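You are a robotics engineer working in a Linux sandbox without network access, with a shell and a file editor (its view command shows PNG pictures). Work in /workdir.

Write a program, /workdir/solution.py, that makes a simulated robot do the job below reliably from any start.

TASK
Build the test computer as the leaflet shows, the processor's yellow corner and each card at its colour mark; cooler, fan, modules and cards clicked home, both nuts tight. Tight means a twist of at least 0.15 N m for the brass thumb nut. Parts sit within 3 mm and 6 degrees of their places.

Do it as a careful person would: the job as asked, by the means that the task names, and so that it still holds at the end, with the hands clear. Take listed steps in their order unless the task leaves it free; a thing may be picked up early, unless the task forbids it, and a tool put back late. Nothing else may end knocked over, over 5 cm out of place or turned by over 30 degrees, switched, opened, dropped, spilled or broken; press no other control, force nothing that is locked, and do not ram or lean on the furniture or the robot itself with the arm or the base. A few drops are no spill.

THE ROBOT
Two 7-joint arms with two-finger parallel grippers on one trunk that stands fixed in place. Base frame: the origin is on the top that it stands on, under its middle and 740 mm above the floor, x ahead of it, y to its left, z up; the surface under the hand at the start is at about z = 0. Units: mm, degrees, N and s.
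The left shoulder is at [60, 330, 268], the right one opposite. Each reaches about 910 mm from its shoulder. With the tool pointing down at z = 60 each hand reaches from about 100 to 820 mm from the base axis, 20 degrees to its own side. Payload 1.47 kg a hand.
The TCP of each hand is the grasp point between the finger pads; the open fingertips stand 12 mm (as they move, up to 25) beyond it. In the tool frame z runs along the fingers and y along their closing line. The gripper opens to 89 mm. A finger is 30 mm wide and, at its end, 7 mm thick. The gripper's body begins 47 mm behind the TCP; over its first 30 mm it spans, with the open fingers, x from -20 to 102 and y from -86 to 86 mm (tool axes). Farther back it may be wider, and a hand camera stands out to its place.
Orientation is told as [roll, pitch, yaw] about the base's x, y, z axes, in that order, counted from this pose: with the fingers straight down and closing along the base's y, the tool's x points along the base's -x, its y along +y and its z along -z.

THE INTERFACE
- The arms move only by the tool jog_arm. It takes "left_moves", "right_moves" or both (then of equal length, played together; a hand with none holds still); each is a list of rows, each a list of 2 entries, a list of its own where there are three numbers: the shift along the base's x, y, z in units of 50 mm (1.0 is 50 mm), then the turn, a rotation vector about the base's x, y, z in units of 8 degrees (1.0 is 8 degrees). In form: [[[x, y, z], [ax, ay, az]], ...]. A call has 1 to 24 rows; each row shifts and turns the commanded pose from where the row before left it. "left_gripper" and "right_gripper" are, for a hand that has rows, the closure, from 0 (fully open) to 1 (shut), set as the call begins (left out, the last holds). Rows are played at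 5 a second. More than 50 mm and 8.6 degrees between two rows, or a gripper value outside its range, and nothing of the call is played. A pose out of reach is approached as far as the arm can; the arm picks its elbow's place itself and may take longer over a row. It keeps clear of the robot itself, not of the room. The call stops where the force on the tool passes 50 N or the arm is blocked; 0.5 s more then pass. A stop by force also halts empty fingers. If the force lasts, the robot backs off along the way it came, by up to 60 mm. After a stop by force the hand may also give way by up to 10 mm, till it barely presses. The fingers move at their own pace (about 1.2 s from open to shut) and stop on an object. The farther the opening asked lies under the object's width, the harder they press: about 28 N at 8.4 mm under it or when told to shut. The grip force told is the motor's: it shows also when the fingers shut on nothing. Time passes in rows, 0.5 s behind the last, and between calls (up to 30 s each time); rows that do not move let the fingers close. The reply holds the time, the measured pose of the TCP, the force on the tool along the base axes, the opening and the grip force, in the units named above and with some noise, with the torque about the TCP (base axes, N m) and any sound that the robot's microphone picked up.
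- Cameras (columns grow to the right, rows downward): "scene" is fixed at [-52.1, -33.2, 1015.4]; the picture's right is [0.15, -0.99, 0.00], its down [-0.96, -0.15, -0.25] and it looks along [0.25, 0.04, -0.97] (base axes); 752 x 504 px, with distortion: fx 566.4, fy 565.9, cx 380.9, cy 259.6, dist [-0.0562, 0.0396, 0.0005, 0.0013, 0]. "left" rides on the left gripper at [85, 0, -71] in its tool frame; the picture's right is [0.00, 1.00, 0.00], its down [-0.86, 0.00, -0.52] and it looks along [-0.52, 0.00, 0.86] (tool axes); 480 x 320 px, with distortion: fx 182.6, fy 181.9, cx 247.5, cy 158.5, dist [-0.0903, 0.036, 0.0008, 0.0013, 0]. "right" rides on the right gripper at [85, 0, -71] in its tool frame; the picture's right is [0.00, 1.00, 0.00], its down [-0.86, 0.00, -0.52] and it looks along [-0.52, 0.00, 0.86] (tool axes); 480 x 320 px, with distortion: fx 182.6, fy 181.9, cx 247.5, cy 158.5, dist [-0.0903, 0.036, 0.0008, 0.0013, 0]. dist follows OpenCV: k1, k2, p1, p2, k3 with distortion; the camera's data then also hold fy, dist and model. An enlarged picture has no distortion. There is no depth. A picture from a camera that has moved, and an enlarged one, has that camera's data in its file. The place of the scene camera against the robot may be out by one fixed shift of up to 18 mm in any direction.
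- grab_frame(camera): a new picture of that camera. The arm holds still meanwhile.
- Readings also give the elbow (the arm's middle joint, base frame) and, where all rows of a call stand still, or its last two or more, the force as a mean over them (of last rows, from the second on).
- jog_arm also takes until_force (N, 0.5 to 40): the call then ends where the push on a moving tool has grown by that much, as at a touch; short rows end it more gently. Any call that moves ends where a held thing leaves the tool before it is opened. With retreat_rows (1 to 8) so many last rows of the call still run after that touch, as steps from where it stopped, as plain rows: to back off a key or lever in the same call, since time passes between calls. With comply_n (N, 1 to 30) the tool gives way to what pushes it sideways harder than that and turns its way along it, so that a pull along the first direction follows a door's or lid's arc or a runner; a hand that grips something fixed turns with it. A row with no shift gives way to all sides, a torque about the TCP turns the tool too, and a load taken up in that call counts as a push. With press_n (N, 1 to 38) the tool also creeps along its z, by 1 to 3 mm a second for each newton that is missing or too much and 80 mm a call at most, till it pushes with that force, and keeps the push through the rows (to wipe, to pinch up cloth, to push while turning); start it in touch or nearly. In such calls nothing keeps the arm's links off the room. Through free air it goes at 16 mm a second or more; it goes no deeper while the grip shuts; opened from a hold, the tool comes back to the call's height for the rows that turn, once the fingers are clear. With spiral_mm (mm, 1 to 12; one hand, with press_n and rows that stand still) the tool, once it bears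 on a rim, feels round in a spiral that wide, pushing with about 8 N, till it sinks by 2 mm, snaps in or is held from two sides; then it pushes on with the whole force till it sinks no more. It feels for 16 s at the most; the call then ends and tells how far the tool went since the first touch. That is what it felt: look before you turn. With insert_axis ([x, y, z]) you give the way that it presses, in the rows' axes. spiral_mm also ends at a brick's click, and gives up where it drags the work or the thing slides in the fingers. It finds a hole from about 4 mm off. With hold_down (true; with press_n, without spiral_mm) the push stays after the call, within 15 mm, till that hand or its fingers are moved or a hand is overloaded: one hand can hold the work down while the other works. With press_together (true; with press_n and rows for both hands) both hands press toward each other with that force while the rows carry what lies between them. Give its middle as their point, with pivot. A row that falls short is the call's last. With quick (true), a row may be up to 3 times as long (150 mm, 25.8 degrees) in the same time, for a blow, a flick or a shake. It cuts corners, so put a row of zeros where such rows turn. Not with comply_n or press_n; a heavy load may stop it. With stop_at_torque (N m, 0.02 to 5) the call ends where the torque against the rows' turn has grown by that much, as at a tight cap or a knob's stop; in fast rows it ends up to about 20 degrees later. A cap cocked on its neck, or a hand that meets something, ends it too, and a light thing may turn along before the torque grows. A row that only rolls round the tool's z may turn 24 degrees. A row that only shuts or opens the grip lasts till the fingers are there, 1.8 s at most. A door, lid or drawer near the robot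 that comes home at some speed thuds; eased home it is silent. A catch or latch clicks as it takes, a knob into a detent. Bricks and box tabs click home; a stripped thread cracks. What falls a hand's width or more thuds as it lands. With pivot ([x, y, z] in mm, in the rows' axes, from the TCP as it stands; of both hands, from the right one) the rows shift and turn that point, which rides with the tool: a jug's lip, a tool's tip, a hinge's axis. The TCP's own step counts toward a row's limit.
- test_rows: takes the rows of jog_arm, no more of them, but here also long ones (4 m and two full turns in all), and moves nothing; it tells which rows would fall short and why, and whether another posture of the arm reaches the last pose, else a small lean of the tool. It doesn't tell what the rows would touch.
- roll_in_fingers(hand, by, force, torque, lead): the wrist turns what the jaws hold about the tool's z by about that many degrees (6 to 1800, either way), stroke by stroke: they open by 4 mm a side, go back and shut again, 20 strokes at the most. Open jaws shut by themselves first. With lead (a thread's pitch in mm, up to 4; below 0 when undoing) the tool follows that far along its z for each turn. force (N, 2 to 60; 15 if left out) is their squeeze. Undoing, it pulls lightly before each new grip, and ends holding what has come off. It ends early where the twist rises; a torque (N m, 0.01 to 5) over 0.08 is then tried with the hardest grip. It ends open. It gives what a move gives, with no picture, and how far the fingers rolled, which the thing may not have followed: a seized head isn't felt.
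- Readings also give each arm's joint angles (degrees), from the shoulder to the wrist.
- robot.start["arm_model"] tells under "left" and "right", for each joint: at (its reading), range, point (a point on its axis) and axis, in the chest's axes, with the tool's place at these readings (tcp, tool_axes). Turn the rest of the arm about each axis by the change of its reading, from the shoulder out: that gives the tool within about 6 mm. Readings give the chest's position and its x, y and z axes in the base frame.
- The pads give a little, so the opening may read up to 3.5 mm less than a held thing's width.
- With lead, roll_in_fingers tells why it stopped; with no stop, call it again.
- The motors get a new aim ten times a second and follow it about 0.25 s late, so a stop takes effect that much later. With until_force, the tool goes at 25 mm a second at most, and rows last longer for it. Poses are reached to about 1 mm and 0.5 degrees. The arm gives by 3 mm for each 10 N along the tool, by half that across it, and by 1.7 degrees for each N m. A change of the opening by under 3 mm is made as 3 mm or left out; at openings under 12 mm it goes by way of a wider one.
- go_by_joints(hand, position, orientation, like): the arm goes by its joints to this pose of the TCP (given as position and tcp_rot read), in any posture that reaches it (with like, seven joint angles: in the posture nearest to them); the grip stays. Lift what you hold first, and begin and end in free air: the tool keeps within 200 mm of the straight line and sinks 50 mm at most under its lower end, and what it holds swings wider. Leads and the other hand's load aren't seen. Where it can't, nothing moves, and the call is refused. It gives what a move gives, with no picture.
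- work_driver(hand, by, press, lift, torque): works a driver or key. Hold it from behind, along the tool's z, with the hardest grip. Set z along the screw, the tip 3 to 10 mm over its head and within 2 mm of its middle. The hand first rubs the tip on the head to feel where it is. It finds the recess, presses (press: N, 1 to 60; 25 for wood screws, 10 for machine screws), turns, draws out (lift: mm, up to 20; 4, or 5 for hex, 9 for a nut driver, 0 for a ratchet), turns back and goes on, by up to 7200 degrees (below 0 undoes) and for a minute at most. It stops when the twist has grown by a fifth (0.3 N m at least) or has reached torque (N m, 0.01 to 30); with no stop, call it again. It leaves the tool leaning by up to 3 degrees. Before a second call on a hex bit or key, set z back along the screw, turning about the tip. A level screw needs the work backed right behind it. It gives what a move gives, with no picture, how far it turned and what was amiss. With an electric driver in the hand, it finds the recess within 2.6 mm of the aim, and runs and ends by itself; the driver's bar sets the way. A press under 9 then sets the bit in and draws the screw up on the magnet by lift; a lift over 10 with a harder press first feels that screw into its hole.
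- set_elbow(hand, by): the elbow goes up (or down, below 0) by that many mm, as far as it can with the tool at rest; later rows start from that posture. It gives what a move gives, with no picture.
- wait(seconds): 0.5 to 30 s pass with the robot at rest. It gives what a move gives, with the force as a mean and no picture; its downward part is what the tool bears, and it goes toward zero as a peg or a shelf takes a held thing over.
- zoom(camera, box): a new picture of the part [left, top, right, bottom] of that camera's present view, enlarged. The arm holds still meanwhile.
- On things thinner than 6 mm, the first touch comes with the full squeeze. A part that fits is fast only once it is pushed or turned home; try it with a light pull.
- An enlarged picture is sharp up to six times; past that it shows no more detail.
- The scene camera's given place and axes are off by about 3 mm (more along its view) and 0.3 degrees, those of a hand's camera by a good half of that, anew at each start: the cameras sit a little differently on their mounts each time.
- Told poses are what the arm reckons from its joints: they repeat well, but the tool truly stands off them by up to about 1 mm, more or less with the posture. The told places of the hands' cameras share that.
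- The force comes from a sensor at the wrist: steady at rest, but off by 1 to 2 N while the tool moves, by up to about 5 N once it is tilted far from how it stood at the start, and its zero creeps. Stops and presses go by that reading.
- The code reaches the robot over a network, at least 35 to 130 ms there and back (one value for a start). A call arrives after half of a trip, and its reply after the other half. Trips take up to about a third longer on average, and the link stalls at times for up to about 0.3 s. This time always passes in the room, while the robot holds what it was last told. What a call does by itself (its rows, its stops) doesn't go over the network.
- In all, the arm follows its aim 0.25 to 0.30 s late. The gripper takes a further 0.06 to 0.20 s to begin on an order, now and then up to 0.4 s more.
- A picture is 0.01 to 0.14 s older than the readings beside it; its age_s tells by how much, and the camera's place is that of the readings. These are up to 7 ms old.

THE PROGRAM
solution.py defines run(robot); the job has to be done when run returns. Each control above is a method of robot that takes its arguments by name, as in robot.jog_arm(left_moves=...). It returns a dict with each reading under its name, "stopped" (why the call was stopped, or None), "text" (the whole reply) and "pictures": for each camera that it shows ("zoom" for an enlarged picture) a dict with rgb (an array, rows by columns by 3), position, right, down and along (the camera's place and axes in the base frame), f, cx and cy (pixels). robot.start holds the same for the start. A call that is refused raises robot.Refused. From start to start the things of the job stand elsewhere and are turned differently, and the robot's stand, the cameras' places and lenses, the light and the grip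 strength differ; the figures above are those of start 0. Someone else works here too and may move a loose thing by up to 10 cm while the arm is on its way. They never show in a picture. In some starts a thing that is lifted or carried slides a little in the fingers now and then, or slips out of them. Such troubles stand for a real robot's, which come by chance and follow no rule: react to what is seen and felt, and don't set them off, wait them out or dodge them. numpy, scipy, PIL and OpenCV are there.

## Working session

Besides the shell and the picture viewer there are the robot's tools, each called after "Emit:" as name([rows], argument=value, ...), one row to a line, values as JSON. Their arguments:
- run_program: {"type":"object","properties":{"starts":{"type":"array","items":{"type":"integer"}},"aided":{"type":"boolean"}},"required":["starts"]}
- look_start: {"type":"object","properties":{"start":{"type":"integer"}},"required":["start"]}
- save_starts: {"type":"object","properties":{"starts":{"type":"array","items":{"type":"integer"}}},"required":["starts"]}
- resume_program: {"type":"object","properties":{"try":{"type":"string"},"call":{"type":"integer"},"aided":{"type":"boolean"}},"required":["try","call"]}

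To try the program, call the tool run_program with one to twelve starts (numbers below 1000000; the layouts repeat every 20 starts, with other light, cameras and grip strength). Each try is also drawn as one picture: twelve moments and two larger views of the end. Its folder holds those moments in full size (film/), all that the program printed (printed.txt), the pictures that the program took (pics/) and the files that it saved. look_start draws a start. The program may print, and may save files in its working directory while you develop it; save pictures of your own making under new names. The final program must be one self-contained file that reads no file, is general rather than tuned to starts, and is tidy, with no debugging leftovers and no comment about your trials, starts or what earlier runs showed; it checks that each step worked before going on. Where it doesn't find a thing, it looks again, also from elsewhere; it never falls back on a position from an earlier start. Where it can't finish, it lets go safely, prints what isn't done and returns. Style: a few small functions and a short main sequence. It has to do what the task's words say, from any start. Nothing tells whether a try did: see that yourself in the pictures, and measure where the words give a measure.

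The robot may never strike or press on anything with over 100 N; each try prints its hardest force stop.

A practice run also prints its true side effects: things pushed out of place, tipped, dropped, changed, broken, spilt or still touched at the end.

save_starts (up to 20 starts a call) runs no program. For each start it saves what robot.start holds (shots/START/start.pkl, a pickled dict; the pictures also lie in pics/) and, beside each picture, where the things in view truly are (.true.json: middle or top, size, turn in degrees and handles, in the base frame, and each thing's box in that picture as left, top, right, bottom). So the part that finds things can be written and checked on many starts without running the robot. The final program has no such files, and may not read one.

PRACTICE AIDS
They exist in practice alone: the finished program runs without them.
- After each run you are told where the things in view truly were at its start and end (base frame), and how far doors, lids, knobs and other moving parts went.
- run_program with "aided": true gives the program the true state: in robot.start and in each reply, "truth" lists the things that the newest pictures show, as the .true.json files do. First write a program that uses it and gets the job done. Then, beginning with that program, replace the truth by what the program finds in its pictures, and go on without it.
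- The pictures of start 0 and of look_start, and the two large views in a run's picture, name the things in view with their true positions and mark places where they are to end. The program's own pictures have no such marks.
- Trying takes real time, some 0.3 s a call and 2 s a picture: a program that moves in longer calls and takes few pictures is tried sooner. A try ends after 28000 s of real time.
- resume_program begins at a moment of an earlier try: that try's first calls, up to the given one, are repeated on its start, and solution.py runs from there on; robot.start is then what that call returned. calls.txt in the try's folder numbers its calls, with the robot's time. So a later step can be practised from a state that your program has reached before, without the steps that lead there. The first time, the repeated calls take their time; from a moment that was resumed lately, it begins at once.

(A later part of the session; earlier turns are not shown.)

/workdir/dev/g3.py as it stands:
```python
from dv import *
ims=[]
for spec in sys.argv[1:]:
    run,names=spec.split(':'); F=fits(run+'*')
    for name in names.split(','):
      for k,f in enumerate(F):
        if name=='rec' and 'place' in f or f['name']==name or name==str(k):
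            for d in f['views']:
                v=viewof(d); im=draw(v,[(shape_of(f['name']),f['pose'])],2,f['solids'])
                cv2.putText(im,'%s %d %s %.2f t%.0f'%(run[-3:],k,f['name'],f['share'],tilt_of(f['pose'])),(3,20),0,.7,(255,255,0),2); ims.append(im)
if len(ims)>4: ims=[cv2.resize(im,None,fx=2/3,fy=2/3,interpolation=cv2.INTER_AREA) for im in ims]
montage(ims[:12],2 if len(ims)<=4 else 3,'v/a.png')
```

```bash
cd /workdir && awk '/== 2 fan/{f=1} f' runs/062_start267/printed.txt | grep -n "heard\|seat\|touch\|press" | cut -c1-230 | head -60; cat dev/pz.py | head -30
```

```text
17:  * seat 35.0 0.0
21:  #120 202s jog r {'gripper': 0.28} p[167.7, 79.8, 181.9] r[-1.6, -1.9, -168.9] F[-0.5, 0.4, 0.9] g64.0/0  heard: thud
155:  #263 774s jog l  p[176.7, 85.1, 66.8] r[5.3, -18.8, -31.4] F[-0.1, 0.1, 0.0] g50.0/28  heard: pop
190:  * seat 35.0 0.0
212:  * touch 1.71
216:  #319 892s jog r  p[144.2, 106.8, 85.1] r[0.1, -7.7, -89.0] F[-1.2, 0.6, 17.6] g50.0/28  heard: snap
221:  * press 0 [-0.18  0.36  2.54]
224:  * seat 35.0 0.0
241:  * touch 5.46
243:  * pressed [-1.3  -0.03 -2.44] [-0.9 -0.2  0.2]
253:  * press 0 [-0.81 -0.03  1.43]
305:  * seat 35.0 0.0
331:  * touch 4.87
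333:  * pressed [-0.4   0.84 -1.98] [-1.2  0.4  0.2]
343:  * press 0 [-0.46  0.74  1.32]
346:  * seat 35.0 0.0
363:  * touch 5.86
365:  * pressed [ 0.05  0.29 -2.76] [-0.9  0.2  0. ]
375:  * press 0 [-0.41  0.18 -0.27]
"""pz.py RUN call,call,... -> montage of the zoom pictures of these calls (or FROM-TO)"""
import sys,glob,cv2,numpy as np
sys.path[:0]=['/workdir']
from tools import *
def zooms(run):
    d=glob.glob('/workdir/runs/%s'%run)[0]
    calls=[int(l.split()[0]) for l in open(d+'/calls.txt') if l.split()[3]=='zoom']
    pics=sorted(glob.glob(d+'/pics/*_zoom.png'),key=lambda p:int(p.split('/')[-1].split('_')[0]))
    return dict(zip(calls,pics)),len(calls),len(pics)
if __name__=='__main__':
    Z,a,b=zooms(sys.argv[1]); print(a,b); want=[]
    for t in sys.argv[2].split(','):
        if '-' in t: lo,hi=map(int,t.split('-')); want+=[c for c in Z if lo<=c<=hi]
        else: want.append(int(t))
    ims=[]
    for c in want[:20]:
        im=load(Z[c])['rgb'].copy(); cv2.putText(im,str(c),(3,20),0,.7,(255,255,0),2); ims.append(im)
    if len(ims)<=4: ims=[cv2.resize(im,None,fx=1.5,fy=1.5,interpolation=cv2.INTER_CUBIC) for im in ims]
    if len(ims)>9: ims=[cv2.resize(im,None,fx=.75,fy=.75,interpolation=cv2.INTER_AREA) for im in ims]
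    montage(ims,2 if len(ims)<=4 else 3 if len(ims)<=9 else 4,'/workdir/v/a.png')
```

View /workdir/runs/062_start267/film.png

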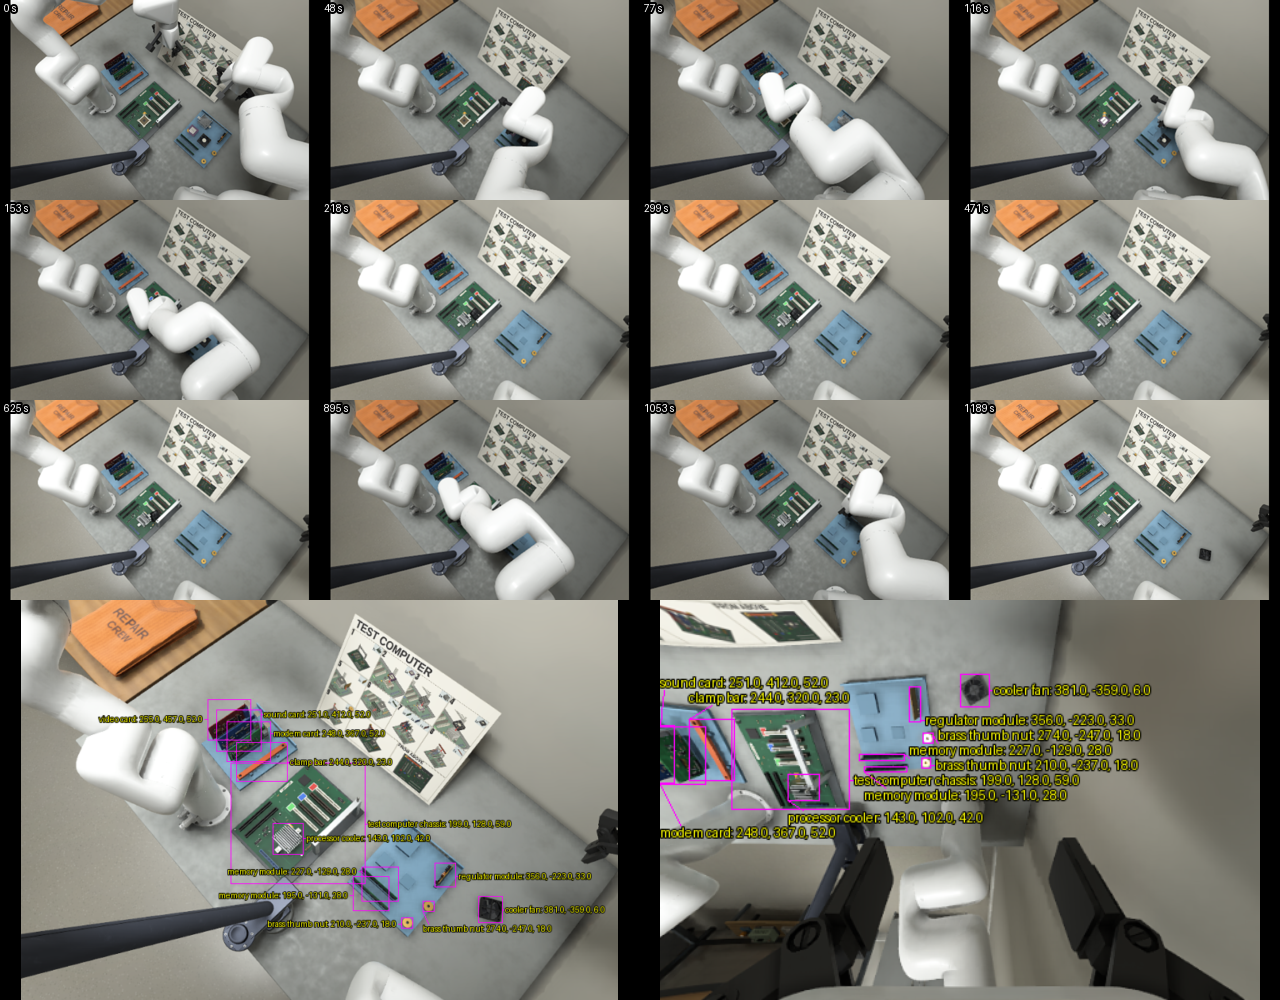

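```bash
cd /workdir && awk '/== 2 fan/{f=1} f' runs/062_start267/printed.txt | sed -n '148,160p;206,255p;328,345p;360,378p' | grep -v "fit#" | cut -c1-170
```

```text
  #257 764s jog l {'force': 8} p[175.4, 84.6, 96.0] r[5.3, -18.8, -31.4] F[0.0, 0.1, 0.1] g60.1/0  
  #259 765s jog l {'force': 8} p[175.8, 84.7, 94.6] r[5.4, -18.7, -31.5] F[-0.9, 2.1, 0.1] g59.6/0  
  #260 768s jog l {'force': 6} p[178.0, 87.6, 48.1] r[5.3, -18.8, -31.4] F[-0.3, 0.0, 0.1] g60.1/0  
  #261 770s jog l {'force': 4} p[177.6, 87.1, 47.6] r[5.2, -18.8, -31.4] F[-0.1, 0.9, 1.7] g60.1/0  stopped in row 3 (left hand): the force on the tool changed by as much
  #262 773s jog l {'gripper': 1.0} p[177.5, 87.2, 47.6] r[5.3, -18.8, -31.4] F[-0.3, 0.2, 0.5] g50.0/28  
  #263 774s jog l  p[176.7, 85.1, 66.8] r[5.3, -18.8, -31.4] F[-0.1, 0.1, 0.0] g50.0/28  heard: pop
  #264 776s jog l  p[176.5, 85.1, 175.1] r[5.3, -18.7, -31.4] F[-0.3, 0.4, 0.0] g50.0/27  
  * lay [ 380.07 -370.12   29.21] tool tilt 20.0 part tilt 1.74 margin 26.2
  #265 778s go_ l  p[240.7, -33.9, 276.6] r[-5.3, -20.0, 9.7] F[-0.5, 0.3, -0.2] g50.0/28 [93, -21, -18, 132, -29, 64, -83] 
  #266 780s go_ l  p[262.6, -198.9, 280.1] r[-13.8, -9.8, 39.7] F[0.0, 0.3, -0.5] g50.0/27 [82, 10, -9, 99, -14, 62, -62] 
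  #267 781s go_ l  p[400.0, -201.9, 243.7] r[-12.6, -3.0, 74.1] F[-0.4, -0.7, 0.2] g50.0/27 [66, 26, -6, 82, -9, 65, -42] 
  #310 874s jog r {'force': 6} p[144.0, 108.6, 95.6] r[0.0, -7.9, -89.0] F[-0.6, 0.1, 0.0] g50.0/27  
  #311 876s jog r {'force': 6} p[144.0, 107.2, 95.6] r[0.0, -7.9, -88.5] F[-0.8, -0.1, 0.1] g50.0/27  
  #312 877s jog r {'force': 6} p[143.9, 107.5, 94.4] r[0.3, -8.2, -89.0] F[-0.8, 0.0, 0.0] g50.0/27  
  #313 878s jog r {'force': 6} p[143.4, 108.1, 95.4] r[-0.4, -8.2, -88.9] F[-0.9, -0.2, 0.1] g50.0/27  
  #314 879s jog r  p[143.9, 107.6, 95.3] r[0.0, -7.9, -89.0] F[-0.8, -0.1, 0.1] g50.0/27  
  #315 881s jog r {'force': 4} p[144.1, 107.5, 87.6] r[0.0, -8.0, -89.0] F[-0.8, -0.7, 1.3] g50.0/27  stopped in row 7 (right hand): the force on the tool changed by as m
  * touch 1.71
  #316 884s jog r  p[144.1, 107.6, 87.3] r[-0.1, -8.3, -89.0] F[-1.3, -2.6, 7.2] g50.0/27  
  #317 887s jog r  p[144.2, 106.6, 86.6] r[0.0, -8.2, -89.0] F[-0.6, -2.1, 11.5] g50.0/27  
  #318 889s jog r  p[144.2, 106.6, 86.5] r[0.0, -8.2, -89.0] F[-0.9, -3.0, 16.1] g50.0/28  
  #319 892s jog r  p[144.2, 106.8, 85.1] r[0.1, -7.7, -89.0] F[-1.2, 0.6, 17.6] g50.0/28  heard: snap
  #320 894s jog r  p[144.2, 106.8, 85.1] r[0.1, -7.6, -89.0] F[-1.7, -2.9, 24.4] g50.0/28  
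  #321 897s jog r  p[144.2, 106.7, 84.9] r[0.1, -7.1, -89.0] F[-1.3, -2.6, 28.5] g50.0/27  
  #322 900s jog r  p[144.2, 106.9, 83.6] r[0.3, -6.6, -89.0] F[-0.5, -1.2, 31.4] g50.0/28  
  #323 902s jog r  p[144.3, 107.2, 83.4] r[0.3, -6.8, -88.7] F[-2.4, -7.6, 8.2] g50.0/28  
  * press 0 [-0.18  0.36  2.54]
  #324 904s jog r  p[144.8, 108.7, 101.7] r[0.6, -6.4, -88.8] F[-0.8, 0.0, -0.1] g50.0/27  
  #325 906s jog r  p[144.6, 108.6, 170.9] r[0.6, -6.4, -88.8] F[-0.9, 0.2, 0.0] g50.0/27  
  * seat 35.0 0.0
  #326 907s go_ r  p[143.7, 107.9, 171.6] r[-0.2, -8.0, -88.6] F[-1.1, 0.0, 0.2] g50.0/27 [76, 5, 4, 119, -2, 64, -10] 
  #327 908s jog r  p[119.2, 107.6, 171.2] r[-0.2, -8.0, -88.6] F[-0.7, 0.2, 0.0] g50.0/27  
  #329 910s jog r  p[168.9, 107.8, 170.8] r[-0.1, -8.0, -88.9] F[-0.8, 0.2, 0.1] g50.0/27  
  #332 912s jog r  p[144.7, 106.7, 169.7] r[-0.1, -4.9, -89.1] F[-0.8, -0.1, 0.0] g50.0/28  
  #333 916s jog r {'force': 8} p[144.3, 106.6, 101.6] r[-0.1, -4.9, -89.1] F[-1.0, 0.0, 0.0] g50.0/27  
  #335 918s jog r {'force': 6} p[143.9, 107.2, 93.2] r[-0.1, -5.6, -89.1] F[-1.0, -0.2, 0.0] g50.0/27  
  #336 920s jog r  p[143.9, 107.2, 93.3] r[-0.1, -5.6, -89.1] F[-0.9, -0.2, 0.1] g50.0/27  
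  #337 921s jog r {'force': 4} p[144.3, 106.6, 89.4] r[-0.1, -5.6, -89.1] F[-0.7, -0.1, 0.1] g50.0/27  stopped in row 4 (right hand): the force on the tool changed by as 
  * touch 5.46
  #338 924s jog r  p[144.0, 106.5, 86.5] r[-0.1, -5.8, -88.9] F[-0.9, -0.2, 0.2] g50.0/27  
  * pressed [-1.3  -0.03 -2.44] [-0.9 -0.2  0.2]
  #339 925s jog r  p[144.0, 106.7, 86.2] r[-0.1, -6.0, -88.8] F[-0.8, -2.7, 1.1] g50.0/28  
  #340 928s jog r  p[144.2, 106.9, 83.9] r[0.0, -6.1, -88.9] F[-0.5, -0.7, 1.7] g50.0/26  
  #341 930s jog r  p[144.2, 107.0, 83.6] r[0.1, -6.3, -88.9] F[-1.6, -2.9, 7.5] g50.0/27  
  #342 933s jog r  p[144.1, 107.0, 83.6] r[0.2, -6.3, -88.9] F[-0.9, -1.9, 13.9] g50.0/27  
  #343 936s jog r  p[143.9, 106.9, 83.5] r[0.2, -6.1, -88.9] F[-0.2, -3.0, 17.6] g50.0/28  
  #344 938s jog r  p[143.9, 106.8, 83.4] r[0.2, -5.7, -88.9] F[-0.8, -5.5, 25.2] g50.0/28  
  #345 941s jog r  p[143.9, 106.6, 83.3] r[0.2, -5.2, -88.8] F[-1.1, -2.8, 28.6] g50.0/27  
  #346 944s jog r  p[144.0, 106.7, 82.6] r[0.2, -4.8, -88.8] F[-1.3, -2.1, 31.4] g50.0/27  
  #347 946s jog r  p[144.0, 106.6, 82.6] r[0.2, -4.8, -88.6] F[-1.1, -1.8, 3.7] g50.0/27  
  * press 0 [-0.81 -0.03  1.43]
  #348 948s jog r  p[144.4, 106.7, 101.1] r[0.2, -4.9, -88.3] F[-0.9, 0.2, 0.2] g50.0/28  
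  #349 950s jog r  p[144.4, 107.0, 168.7] r[0.2, -4.9, -88.4] F[-0.8, 0.3, 0.3] g50.0/27  
  #420 1078s jog r  p[144.9, 102.8, 92.2] r[0.0, 1.3, -178.6] F[-0.9, 0.3, 0.1] g50.0/27  
  #421 1079s jog r  p[145.0, 102.4, 93.3] r[-0.4, 1.0, -178.6] F[-0.9, 0.3, 0.1] g50.0/27  
  #422 1080s jog r {'force': 4} p[144.4, 102.1, 88.3] r[-0.2, 0.9, -178.7] F[-1.1, 0.4, 0.0] g50.0/27  stopped in row 4 (right hand): the force on the tool changed by as 
  * touch 4.87
  #423 1083s jog r  p[144.6, 101.6, 85.4] r[-0.2, 0.9, -178.7] F[-1.2, 0.4, 0.2] g50.0/27  
  * pressed [-0.4   0.84 -1.98] [-1.2  0.4  0.2]
  #424 1084s jog r  p[144.6, 102.0, 85.1] r[-0.1, 0.8, -178.7] F[-3.1, -0.7, 0.0] g50.0/27  
  #425 1087s jog r  p[144.6, 101.8, 83.4] r[-0.2, 0.8, -178.8] F[-3.7, 0.3, 2.2] g50.0/27  
  #426 1090s jog r  p[144.6, 101.8, 83.3] r[-0.2, 0.7, -178.7] F[-3.0, -0.8, 7.5] g50.0/27  
  #427 1092s jog r  p[144.7, 101.9, 83.2] r[-0.2, 0.5, -178.7] F[-3.2, -1.1, 13.0] g50.0/27  
  #428 1095s jog r  p[144.6, 101.9, 83.0] r[-0.3, 0.6, -178.7] F[-3.9, -1.1, 17.9] g50.0/27  
  #429 1098s jog r  p[144.7, 101.9, 82.9] r[-0.6, 0.9, -178.7] F[-2.3, -1.3, 22.5] g50.0/27  
  #430 1100s jog r  p[144.6, 101.7, 82.6] r[-1.1, 1.1, -178.7] F[-4.3, -1.2, 27.3] g50.0/28  
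  #431 1103s jog r  p[144.5, 101.7, 82.0] r[-1.4, 1.3, -178.7] F[-2.6, -1.4, 32.0] g50.0/28  
  #432 1105s jog r  p[144.6, 101.7, 82.1] r[-1.3, 1.1, -178.7] F[-3.5, 0.3, 2.0] g50.0/27  
  * press 0 [-0.46  0.74  1.32]
  #433 1107s jog r  p[145.2, 100.5, 100.6] r[-1.3, 1.2, -178.7] F[-0.9, 0.4, -0.4] g50.0/27  
  #434 1109s jog r  p[145.0, 100.8, 167.5] r[-1.3, 1.3, -178.7] F[-1.0, 0.3, -0.1] g50.0/27  
  #444 1122s jog r {'force': 6} p[144.4, 102.1, 91.4] r[-0.1, 1.3, -178.7] F[-0.8, 0.4, -0.2] g50.0/27  
  #445 1123s jog r  p[144.4, 102.1, 91.4] r[-0.1, 1.3, -178.7] F[-0.8, 0.3, -0.3] g50.0/27  
  #446 1124s jog r {'force': 4} p[144.7, 102.2, 87.6] r[-0.1, 1.3, -178.7] F[-0.7, 0.3, 0.1] g50.0/27  stopped in row 4 (right hand): the force on the tool changed by as 
  * touch 5.86
  #447 1127s jog r  p[144.5, 102.0, 84.5] r[-0.1, 1.3, -178.7] F[-0.9, 0.2, 0.0] g50.0/27  
  * pressed [ 0.05  0.29 -2.76] [-0.9  0.2  0. ]
  #448 1128s jog r  p[144.5, 102.0, 84.5] r[-0.1, 1.3, -178.7] F[-0.9, 0.3, 0.0] g50.0/27  
  #449 1131s jog r  p[144.3, 102.3, 82.5] r[-0.2, 1.3, -178.7] F[-0.9, -1.1, 2.7] g50.0/27  
  #450 1134s jog r  p[144.2, 102.2, 82.4] r[-0.6, 1.4, -178.7] F[-1.4, -1.9, 8.0] g50.0/27  
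  #451 1136s jog r  p[144.3, 102.1, 82.2] r[-1.0, 1.4, -178.7] F[-0.7, -0.9, 12.2] g50.0/28  
  #452 1139s jog r  p[144.3, 102.0, 82.0] r[-1.1, 1.4, -178.7] F[-1.2, -1.5, 17.6] g50.0/27  
  #453 1142s jog r  p[144.3, 102.0, 82.0] r[-1.2, 1.4, -178.7] F[-1.8, -1.6, 22.8] g50.0/27  
  #454 1144s jog r  p[144.2, 101.9, 81.9] r[-1.2, 1.5, -178.7] F[-0.9, 0.2, 27.0] g50.0/27  
  #455 1147s jog r  p[144.2, 101.9, 81.9] r[-1.2, 1.6, -178.7] F[-1.4, 0.3, 32.1] g50.0/27  
  #456 1150s jog r  p[144.1, 102.1, 82.0] r[-0.9, 1.7, -178.8] F[-1.1, -4.1, 4.6] g50.0/28  
  * press 0 [-0.41  0.18 -0.27]
  #457 1151s jog r  p[144.8, 102.8, 100.4] r[-1.3, 1.9, -178.7] F[-0.9, 0.5, 0.0] g50.0/27  
  #458 1153s jog r  p[144.2, 102.7, 168.1] r[-1.3, 1.9, -178.8] F[-0.9, 0.5, 0.0] g50.0/27  
  * lay [ 379.81 -359.92   24.52] tool tilt 0.0 part tilt 1.5 margin 12.88
```

```bash
cd /workdir && export PYTHONPATH=$PYTHONPATH:dev && awk '/== 2 fan/{f=1} f' runs/062_start267/printed.txt | grep -n "rec#143\|rec#175" ; grep -n zoom runs/062_start267/calls.txt | awk -F: '{print $2}' | awk '$1>100 && $1<120 || $1>268 && $1<312' | tr '\n' ';'; python3 dev/g3.py 062_start267:143,175; grep -il fan runs/062_start267/pics/*.true.json | tail -1
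```

```text
172:  rec#143 FAN 0.62 x2 [ 379. -358.    5.] tilt 0
289:  rec#175 FAN 0.51 x2 [ 380. -360.    5.] tilt 0
104 172.1 s zoom;105 172.1 s zoom;109 178.2 s zoom;111 183.9 s zoom;278 807.5 s zoom;280 809.1 s zoom;283 828.5 s zoom;284 828.6 s zoom;288 835.5 s zoom;290 841.8 s zoom;302 862.7 s zoom;304 864.2 s zoom;305 864.9 s zoom;308 870.8 s zoom;grep: runs/062_start267/pics/*.true.json: No such file or directory
```

```bash
cd /workdir && export PYTHONPATH=$PYTHONPATH:dev && python3 dev/pz.py 062_start267 109,111,278,280,288,290,305,308
```

```text
174 174
```

View /workdir/v/a.png

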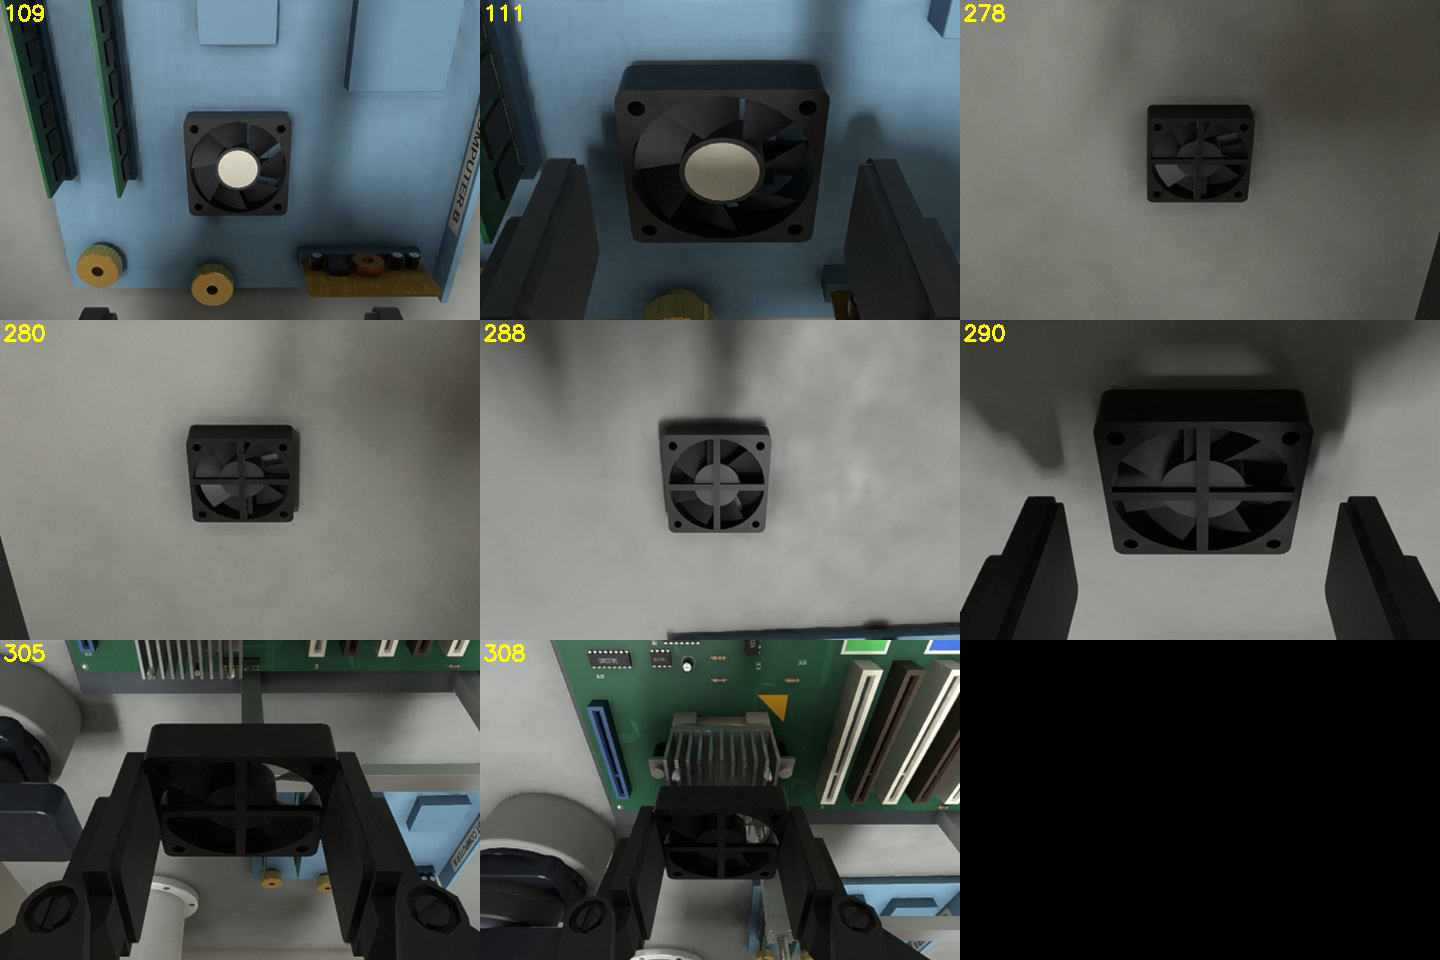

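```bash
cd /workdir && for f in runs/0[3-6]*/printed.txt; do awk -v F=$(basename $(dirname $f)) '/^== 0 /{f=1} /^== [1-9]/{f=0} f && /\* check/{print F, $0}' $f; done | sed 's/  \* check//' | awk '{printf "%s;  ", $0; if (NR%2==0) print ""}' | sed 's/_start/:/g' | tr -s ' '
```

```text
036:42 [-0.11 0.24 -0.62] [0.09 0.26 0.28]; 042:40 [ 2.28 -0.46 2.01] [ 0.26 -2.4 0.73]; 
042:41 [-0.43 0.09 0.64] [-0.68 -0.19 -0.45]; 042:43 [ 0.23 -0.28 0.14] [-0.24 0.37 -0.24]; 
042:44 [ 0.75 0.15 -1.2 ] [ 0.46 -0.24 0.08]; 043:40 [ 3.6 -0.29 1.65] [ 0.33 -3.08 1.38]; 
043:40 [-0.27 -0.07 0.02] [ 0.17 -1.52 0.07]; 043:41 [-0.48 0.17 0.4 ] [-0.74 -0.57 -0.28]; 
043:44 [ 0.33 -0.13 -1. ] [ 0.53 -0.03 0.2 ]; 043:45 [ 0.19 0.3 -0.13] [-0.22 -0.41 -0.32]; 
043:46 [-0.27 0.2 0.26] [-0.25 -0.42 -0.1 ]; 043:48 [ 0.39 0.32 -0.32] [ 0.2 -0.25 0.05]; 
043:49 [ 0.11 0.09 -0.41] [-0.2 0.07 0.7 ]; 046:70 [ 0.31 0.03 -0.64] [ 0.6 -0.07 -0.54]; 
046:71 [0.18 0.09 0.15] [ 0.03 0.08 -0.34]; 046:72 [ 0.38 -0.19 -0.23] [ 0.22 -0.39 0.2 ]; 
046:73 [-0.38 -0.4 -1.27] [-0.69 0.57 -0.44]; 048:61 [ 0.36 0.29 -0.12] [-0.25 -0.38 -0.17]; 
048:62 [-0.22 0.19 0.17] [-0.66 -0.68 -0.36]; 048:63 [-2. -0.41 0.82] [-0.09 2.55 -0.08]; 
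048:63 [ 0.4 -0.68 0.01] [ 0.43 1.49 -0.44]; 048:64 [-0.28 -0.31 -0.64] [-0.43 0.38 0.01]; 
048:68 [-0.02 0.13 -0.1 ] [-0.14 -0.06 -0.04]; 048:69 [ 0.02 -0.01 0.24] [-0.4 0.25 -0.15]; 
049:120 [-0.11 -0.14 -0.14] [-0.27 0.13 0.07]; 049:126 [-0.32 -0.19 0.15] [ 0.05 -0.49 -0.12]; 
049:134 [ 0.37 0.08 -0.57] [ 0.29 -0.24 0.13]; 049:135 [ 0.48 -1.79 1.33] [-1.85 -0.72 0.91]; 
049:135 [-0.26 0.39 0.05] [-0.97 -0.72 -0.09]; 049:136 [ 0.12 -0.06 -0.4 ] [-0.13 -0.28 -0.19]; 
049:137 [-0. 0. -0.46] [ 0.03 0.24 -0.39]; 049:138 [ 0.26 -0.49 -0.09] [-0.32 0.33 -0.23]; 
049:139 [ 0.46 -0.2 -1. ] [ 0.48 -0.11 0.18]; 050:140 [-1.39 -0.09 1.21] 0.96 0.51; 
050:141 [-0.1 -0.4 -0.43] 0.44 -0.16; 050:142 [-0.02 0.05 -0.43] 0.64 -0.31; 
050:144 [ 0.16 0.03 -0.76] 1.1 -0.2; 050:145 [-0.33 0.37 0.31] 0.4 -0.38; 
050:150 [-0.04 0.14 0.17] 0.51 0.23; 050:151 [-0.19 0.07 0.03] 0.18 -0.26; 
050:159 [0.05 0.04 0.21] 1.1 -0.4; 051:160 [-0.35 -0.24 -1.19] 0.67 -0.11; 
051:161 [-0.06 -0.5 -1.37] 0.96 0.21; 051:169 [ 0.14 -0.04 -0.25] 0.41 -0.13; 
054:205 [0.03 0.12 0.03] 0.04 -0.02; 054:208 [0.13 0.08 0.1 ] 0.28 0.01; 
054:211 [-0.01 0.23 -0.34] 0.89 -0.34; 054:228 [ 0.28 -0.18 -0.19] 0.35 -0.03; 
058:209 [ 0.04 0.08 -0.38] 0.23 0.46; 058:212 [-0.02 0.41 -0.4 ] 0.35 0.18; 
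058:213 [-0.37 0.36 0.77] 0.62 -0.2; 058:214 [-0.39 -0.06 0.82] 0.29 -0.14; 
058:215 [-0.08 0.29 0.04] 0.12 -0.2; 058:216 [ 0.22 -0.2 -0.19] 0.38 -0.41; 
058:217 [-0.25 -0.09 0.1 ] 0.46 -0.24; 058:218 [ 0.04 0.23 -0.13] 0.57 -0.26; 
058:219 [ 0.21 0.41 -0.48] 0.8 0.07; 058:220 [ 0.04 0.16 -0.25] 0.78 0.01; 
058:221 [ 0.19 -0.24 -0.51] 0.46 -0.22; 058:222 [0.02 0. 0.09] 0.22 -0.11; 
059:226 [-0.14 -0.17 0.21] 0.25 0.01; 059:229 [-0.93 -0.27 -2.02] 1.27 -0.1; 
059:229 [ 0.38 -0.26 -1.39] 0.21 -0.18; 059:240 [-0.26 -7.37 2.54] 2.14 -1.65; 
059:240 [ 0.75 -10.14 1.82] 2.96 -4.66; 059:240 [ 1.38 -9.2 2.94] 2.85 -7.18; 
059:240 [ 1.09 -7.99 1.87] 3.48 -6.6; 059:240 [ 1.31 -7.86 1.99] 3.46 -7.74; 
059:243 [-0.61 12.08 2.22] 2.39 1.2; 059:243 [-0.86 2.45 0.52] 3.54 0.32; 
059:243 [ 0.13 -0.11 -0.5 ] 2.46 0.53; 059:243 [-0.34 -0.1 -0.73] 0.59 -0.06; 
059:247 [ 0.3 -0.24 -0.09] 0.68 0.04; 059:251 [-0.11 -0.25 0.06] 0.66 0.09; 
059:253 [-0.01 0.24 -0.29] 0.44 -0.1; 062:260 [-2.58 0.43 0.44] 1.87 -1.27; 
062:260 [0.46 0.69 0.23] 0.91 0.16; 062:263 [ 0.11 -0.24 0.1 ] 0.46 -0.01; 
062:265 [-0.32 0.07 -0.64] 0.38 0.04; 062:266 [ 0.02 0.31 -0.64] 0.07 -0.02; 
062:267 [ 0.04 0.04 -0.26] 0.31 -0.11; 062:268 [ 0.08 -0.97 0.95] 0.75 0.8; 
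062:271 [ 0.05 -0.04 0.22] 0.2 -0.1; 062:273 [ 0.04 0.12 -0.29] 0.1 0.24; 
```

```bash
cd /workdir && export PYTHONPATH=$PYTHONPATH:dev && grep -A75 "rec#62" runs/062_start268/printed.txt | cut -c1-150 | tail -52
```

```text
  #76 116s go_ l  p[322.0, 93.3, 386.3] r[-3.9, 1.0, 108.8] F[0.0, 0.2, -0.2] g88.8/0 [62, -26, -13, 116, -9, 87, -21] 
  #77 117s go_ l  p[344.6, 350.2, 499.6] r[0.1, -0.1, -180.0] F[0.0, 0.2, -0.1] g88.8/0 [55, -35, -30, 95, -19, 116, 21] 
  * pick right tilt 3.66 tool tilt 15.57 mid [-0.75  0.   28.49]
  #80 121s go_ r  p[359.0, -144.5, 343.3] r[-7.0, 2.3, -81.0] F[-0.2, -0.5, 0.0] g10.0/0 [37, -20, -6, 117, 2, 88, -69] 
  #81 124s go_ r  p[218.4, -27.4, 174.5] r[-0.9, 15.3, 11.3] F[-0.2, -0.1, -0.2] g10.0/0 [57, -12, -1, 138, 11, 66, -141] 
  #82 126s jog r {'gripper': 0.57} p[219.4, -27.8, 174.5] r[-0.9, 15.3, 11.3] F[-0.1, 0.0, 0.0] g38.1/0  
  fit#63 PROCESSOR 0.86 [ 0.01  0.81 -0.05  0.    0.   -0.1 ]
  #84 131s jog r {'force': 8} p[219.2, -26.7, 73.4] r[-1.0, 15.4, 10.8] F[-0.2, -0.2, 0.0] g38.1/0  
  fit#64 PROCESSOR 0.83 [ 0.25  0.33 -1.9   0.04  0.21  0.16]
  #86 133s jog r {'force': 8} p[218.9, -26.6, 71.5] r[-0.9, 15.7, 11.1] F[-0.4, -0.3, -0.2] g38.1/0  
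  #87 134s jog r {'force': 6} p[219.1, -26.8, 60.9] r[-0.9, 15.7, 11.1] F[-0.3, 0.0, -0.2] g38.1/0  
  #88 136s jog r {'force': 4} p[219.6, -26.4, 54.3] r[-0.8, 15.7, 11.1] F[-0.5, -0.8, 2.7] g38.1/0  
  * edge [-0.66  0.59  1.59] [-0.5 -0.8  2.7]
  #89 137s jog r  p[219.7, -26.2, 54.2] r[-0.8, 15.7, 11.1] F[-0.9, -0.8, 3.0] g38.1/0  
  #90 140s jog r {'gripper': 1.0} p[220.3, -25.5, 55.1] r[-0.5, 15.4, 11.2] F[0.5, -0.3, 4.6] g28.1/28  
  #91 142s jog r  p[219.0, -25.9, 73.1] r[-0.7, 15.6, 11.2] F[-0.1, -0.1, -0.5] g28.1/28  
  #92 144s jog r  p[219.5, -25.8, 174.2] r[-0.7, 15.6, 11.2] F[0.0, -0.2, -0.7] g28.1/28  
  * seat 1.0 0.0
  #93 144s go_ r  p[229.3, -24.2, 172.7] r[-0.1, 12.0, 2.6] F[-0.2, -0.1, -0.1] g28.1/28 [54, -14, 1, 140, 11, 62, -133] 
  #94 146s jog r  p[230.6, -49.4, 172.5] r[-0.1, 12.0, 2.6] F[-0.2, 0.0, -0.6] g28.1/28  
  #96 147s jog r  p[227.9, 0.9, 172.2] r[-0.1, 12.0, 2.6] F[-0.3, 0.0, -0.5] g28.1/28  
  fit#65 CHASSIS 0.94 [-1.97 -0.94 -0.26  0.    0.   -0.09]
  fit#66 PROCESSOR 0.59 [-1.52 -0.2   0.89  0.05  0.61 -0.04]
  fit#67 PROCESSOR 0.74 [-2.87 -0.14  2.8   0.06 -0.27 -0.08]
  fit#68 PROCESSOR 0.72 [-2.97 -0.13  2.94  0.06 -0.38 -0.07]
  #99 150s jog r  p[224.8, -25.5, 175.5] r[0.1, 12.4, 2.6] F[-0.4, 0.0, -0.3] g28.1/28  
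  #100 155s jog r {'force': 8} p[224.9, -25.8, 72.3] r[0.1, 12.5, 2.6] F[-0.4, -0.2, -0.5] g28.1/27  
  fit#69 CHASSIS 0.97 [-0.    0.22  0.01  0.01 -0.   -0.02]
  fit#70 PROCESSOR 0.83 [ 0.08 -0.09  0.13  0.04 -0.25 -0.04]
  fit#71 PROCESSOR 0.83 [-0.02 -0.08  0.33  0.04 -0.48 -0.04]
  fit#72 PROCESSOR 0.83 [-0.04 -0.08  0.39  0.04 -0.59 -0.04]
  #102 156s jog r {'force': 6} p[225.2, -25.3, 65.1] r[0.1, 12.5, 2.6] F[-0.4, -0.2, -0.4] g28.1/28  
  #103 158s jog r {'force': 6} p[225.2, -24.5, 63.9] r[0.1, 12.4, 2.6] F[-0.3, 0.0, -0.5] g28.1/28  
  #104 159s jog r {'force': 6} p[225.3, -25.5, 64.7] r[0.1, 12.5, 2.6] F[-0.3, -0.2, -0.5] g28.1/28  
  #105 160s jog r {'force': 6} p[225.2, -24.6, 64.7] r[0.1, 12.5, 2.6] F[-0.4, 0.1, -0.4] g28.1/28  
  #106 161s jog r  p[225.2, -24.6, 64.7] r[0.1, 12.5, 2.6] F[-0.5, -0.1, -0.2] g28.1/28  
  #107 164s jog r {'force': 4} p[225.2, -24.9, 54.5] r[0.1, 12.4, 2.6] F[-0.2, -0.2, -0.2] g28.1/28  stopped in row 8 (right hand): the force on the t
  * touch -2.14
  #108 165s jog r  p[225.3, -24.9, 54.6] r[0.1, 12.4, 2.6] F[-0.3, 0.0, -0.4] g28.1/28  
  #109 166s jog r {'gripper': 0.59} p[225.3, -24.9, 54.6] r[0.1, 12.5, 2.6] F[-0.4, -0.1, 0.1] g36.5/0  
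  #110 168s jog r  p[225.1, -25.3, 74.8] r[0.1, 12.4, 2.6] F[-0.4, -0.2, -0.1] g36.5/0  
  #111 170s jog r  p[224.9, -24.6, 171.0] r[0.1, 12.4, 2.6] F[-0.2, 0.0, -0.2] g36.5/0  
  #112 173s jog r {'gripper': 0.0} p[224.9, -24.6, 170.9] r[0.1, 12.4, 2.6] F[-0.2, 0.2, -0.3] g88.8/0  
  #113 174s jog r  p[226.8, -49.7, 171.0] r[0.1, 12.4, 2.6] F[-0.5, 0.3, -0.2] g88.8/0  
  #116 176s jog r  p[224.4, 0.2, 171.0] r[0.1, 12.4, 2.6] F[-0.6, -0.1, -0.5] g88.8/0  
  fit#73 CHASSIS 0.96 [ 0.05 -0.28 -0.02 -0.   -0.   -0.  ]
  fit#74 PROCESSOR 0.91 [-0.93 -0.13  0.95  0.19  0.73  0.8 ]
  * check [ 0.08 -0.97  0.95] 0.75 0.8
  #121 181s go_ r  p[366.6, -129.5, 344.2] r[-5.4, 2.6, -85.3] F[-0.1, 0.2, -0.4] g88.8/0 [32, -19, -2, 116, 4, 86, -65] 
  #122 183s go_ r  p[344.6, -350.7, 499.9] r[0.0, 0.2, 179.9] F[0.1, 0.3, -0.2] g88.8/0 [15, -28, -11, 96, -5, 111, 3] 
  #123 184s go_ l  p[344.6, 350.1, 499.5] r[0.0, -0.1, 180.0] F[-0.2, 0.1, 0.0] g88.8/0 [55, -35, -30, 95, -19, 116, 21] 
RESULT built real 293 cpu 64 zoo 58/38 go_ 20/23 jog 40/45 wai 5/2                                                                                    
```

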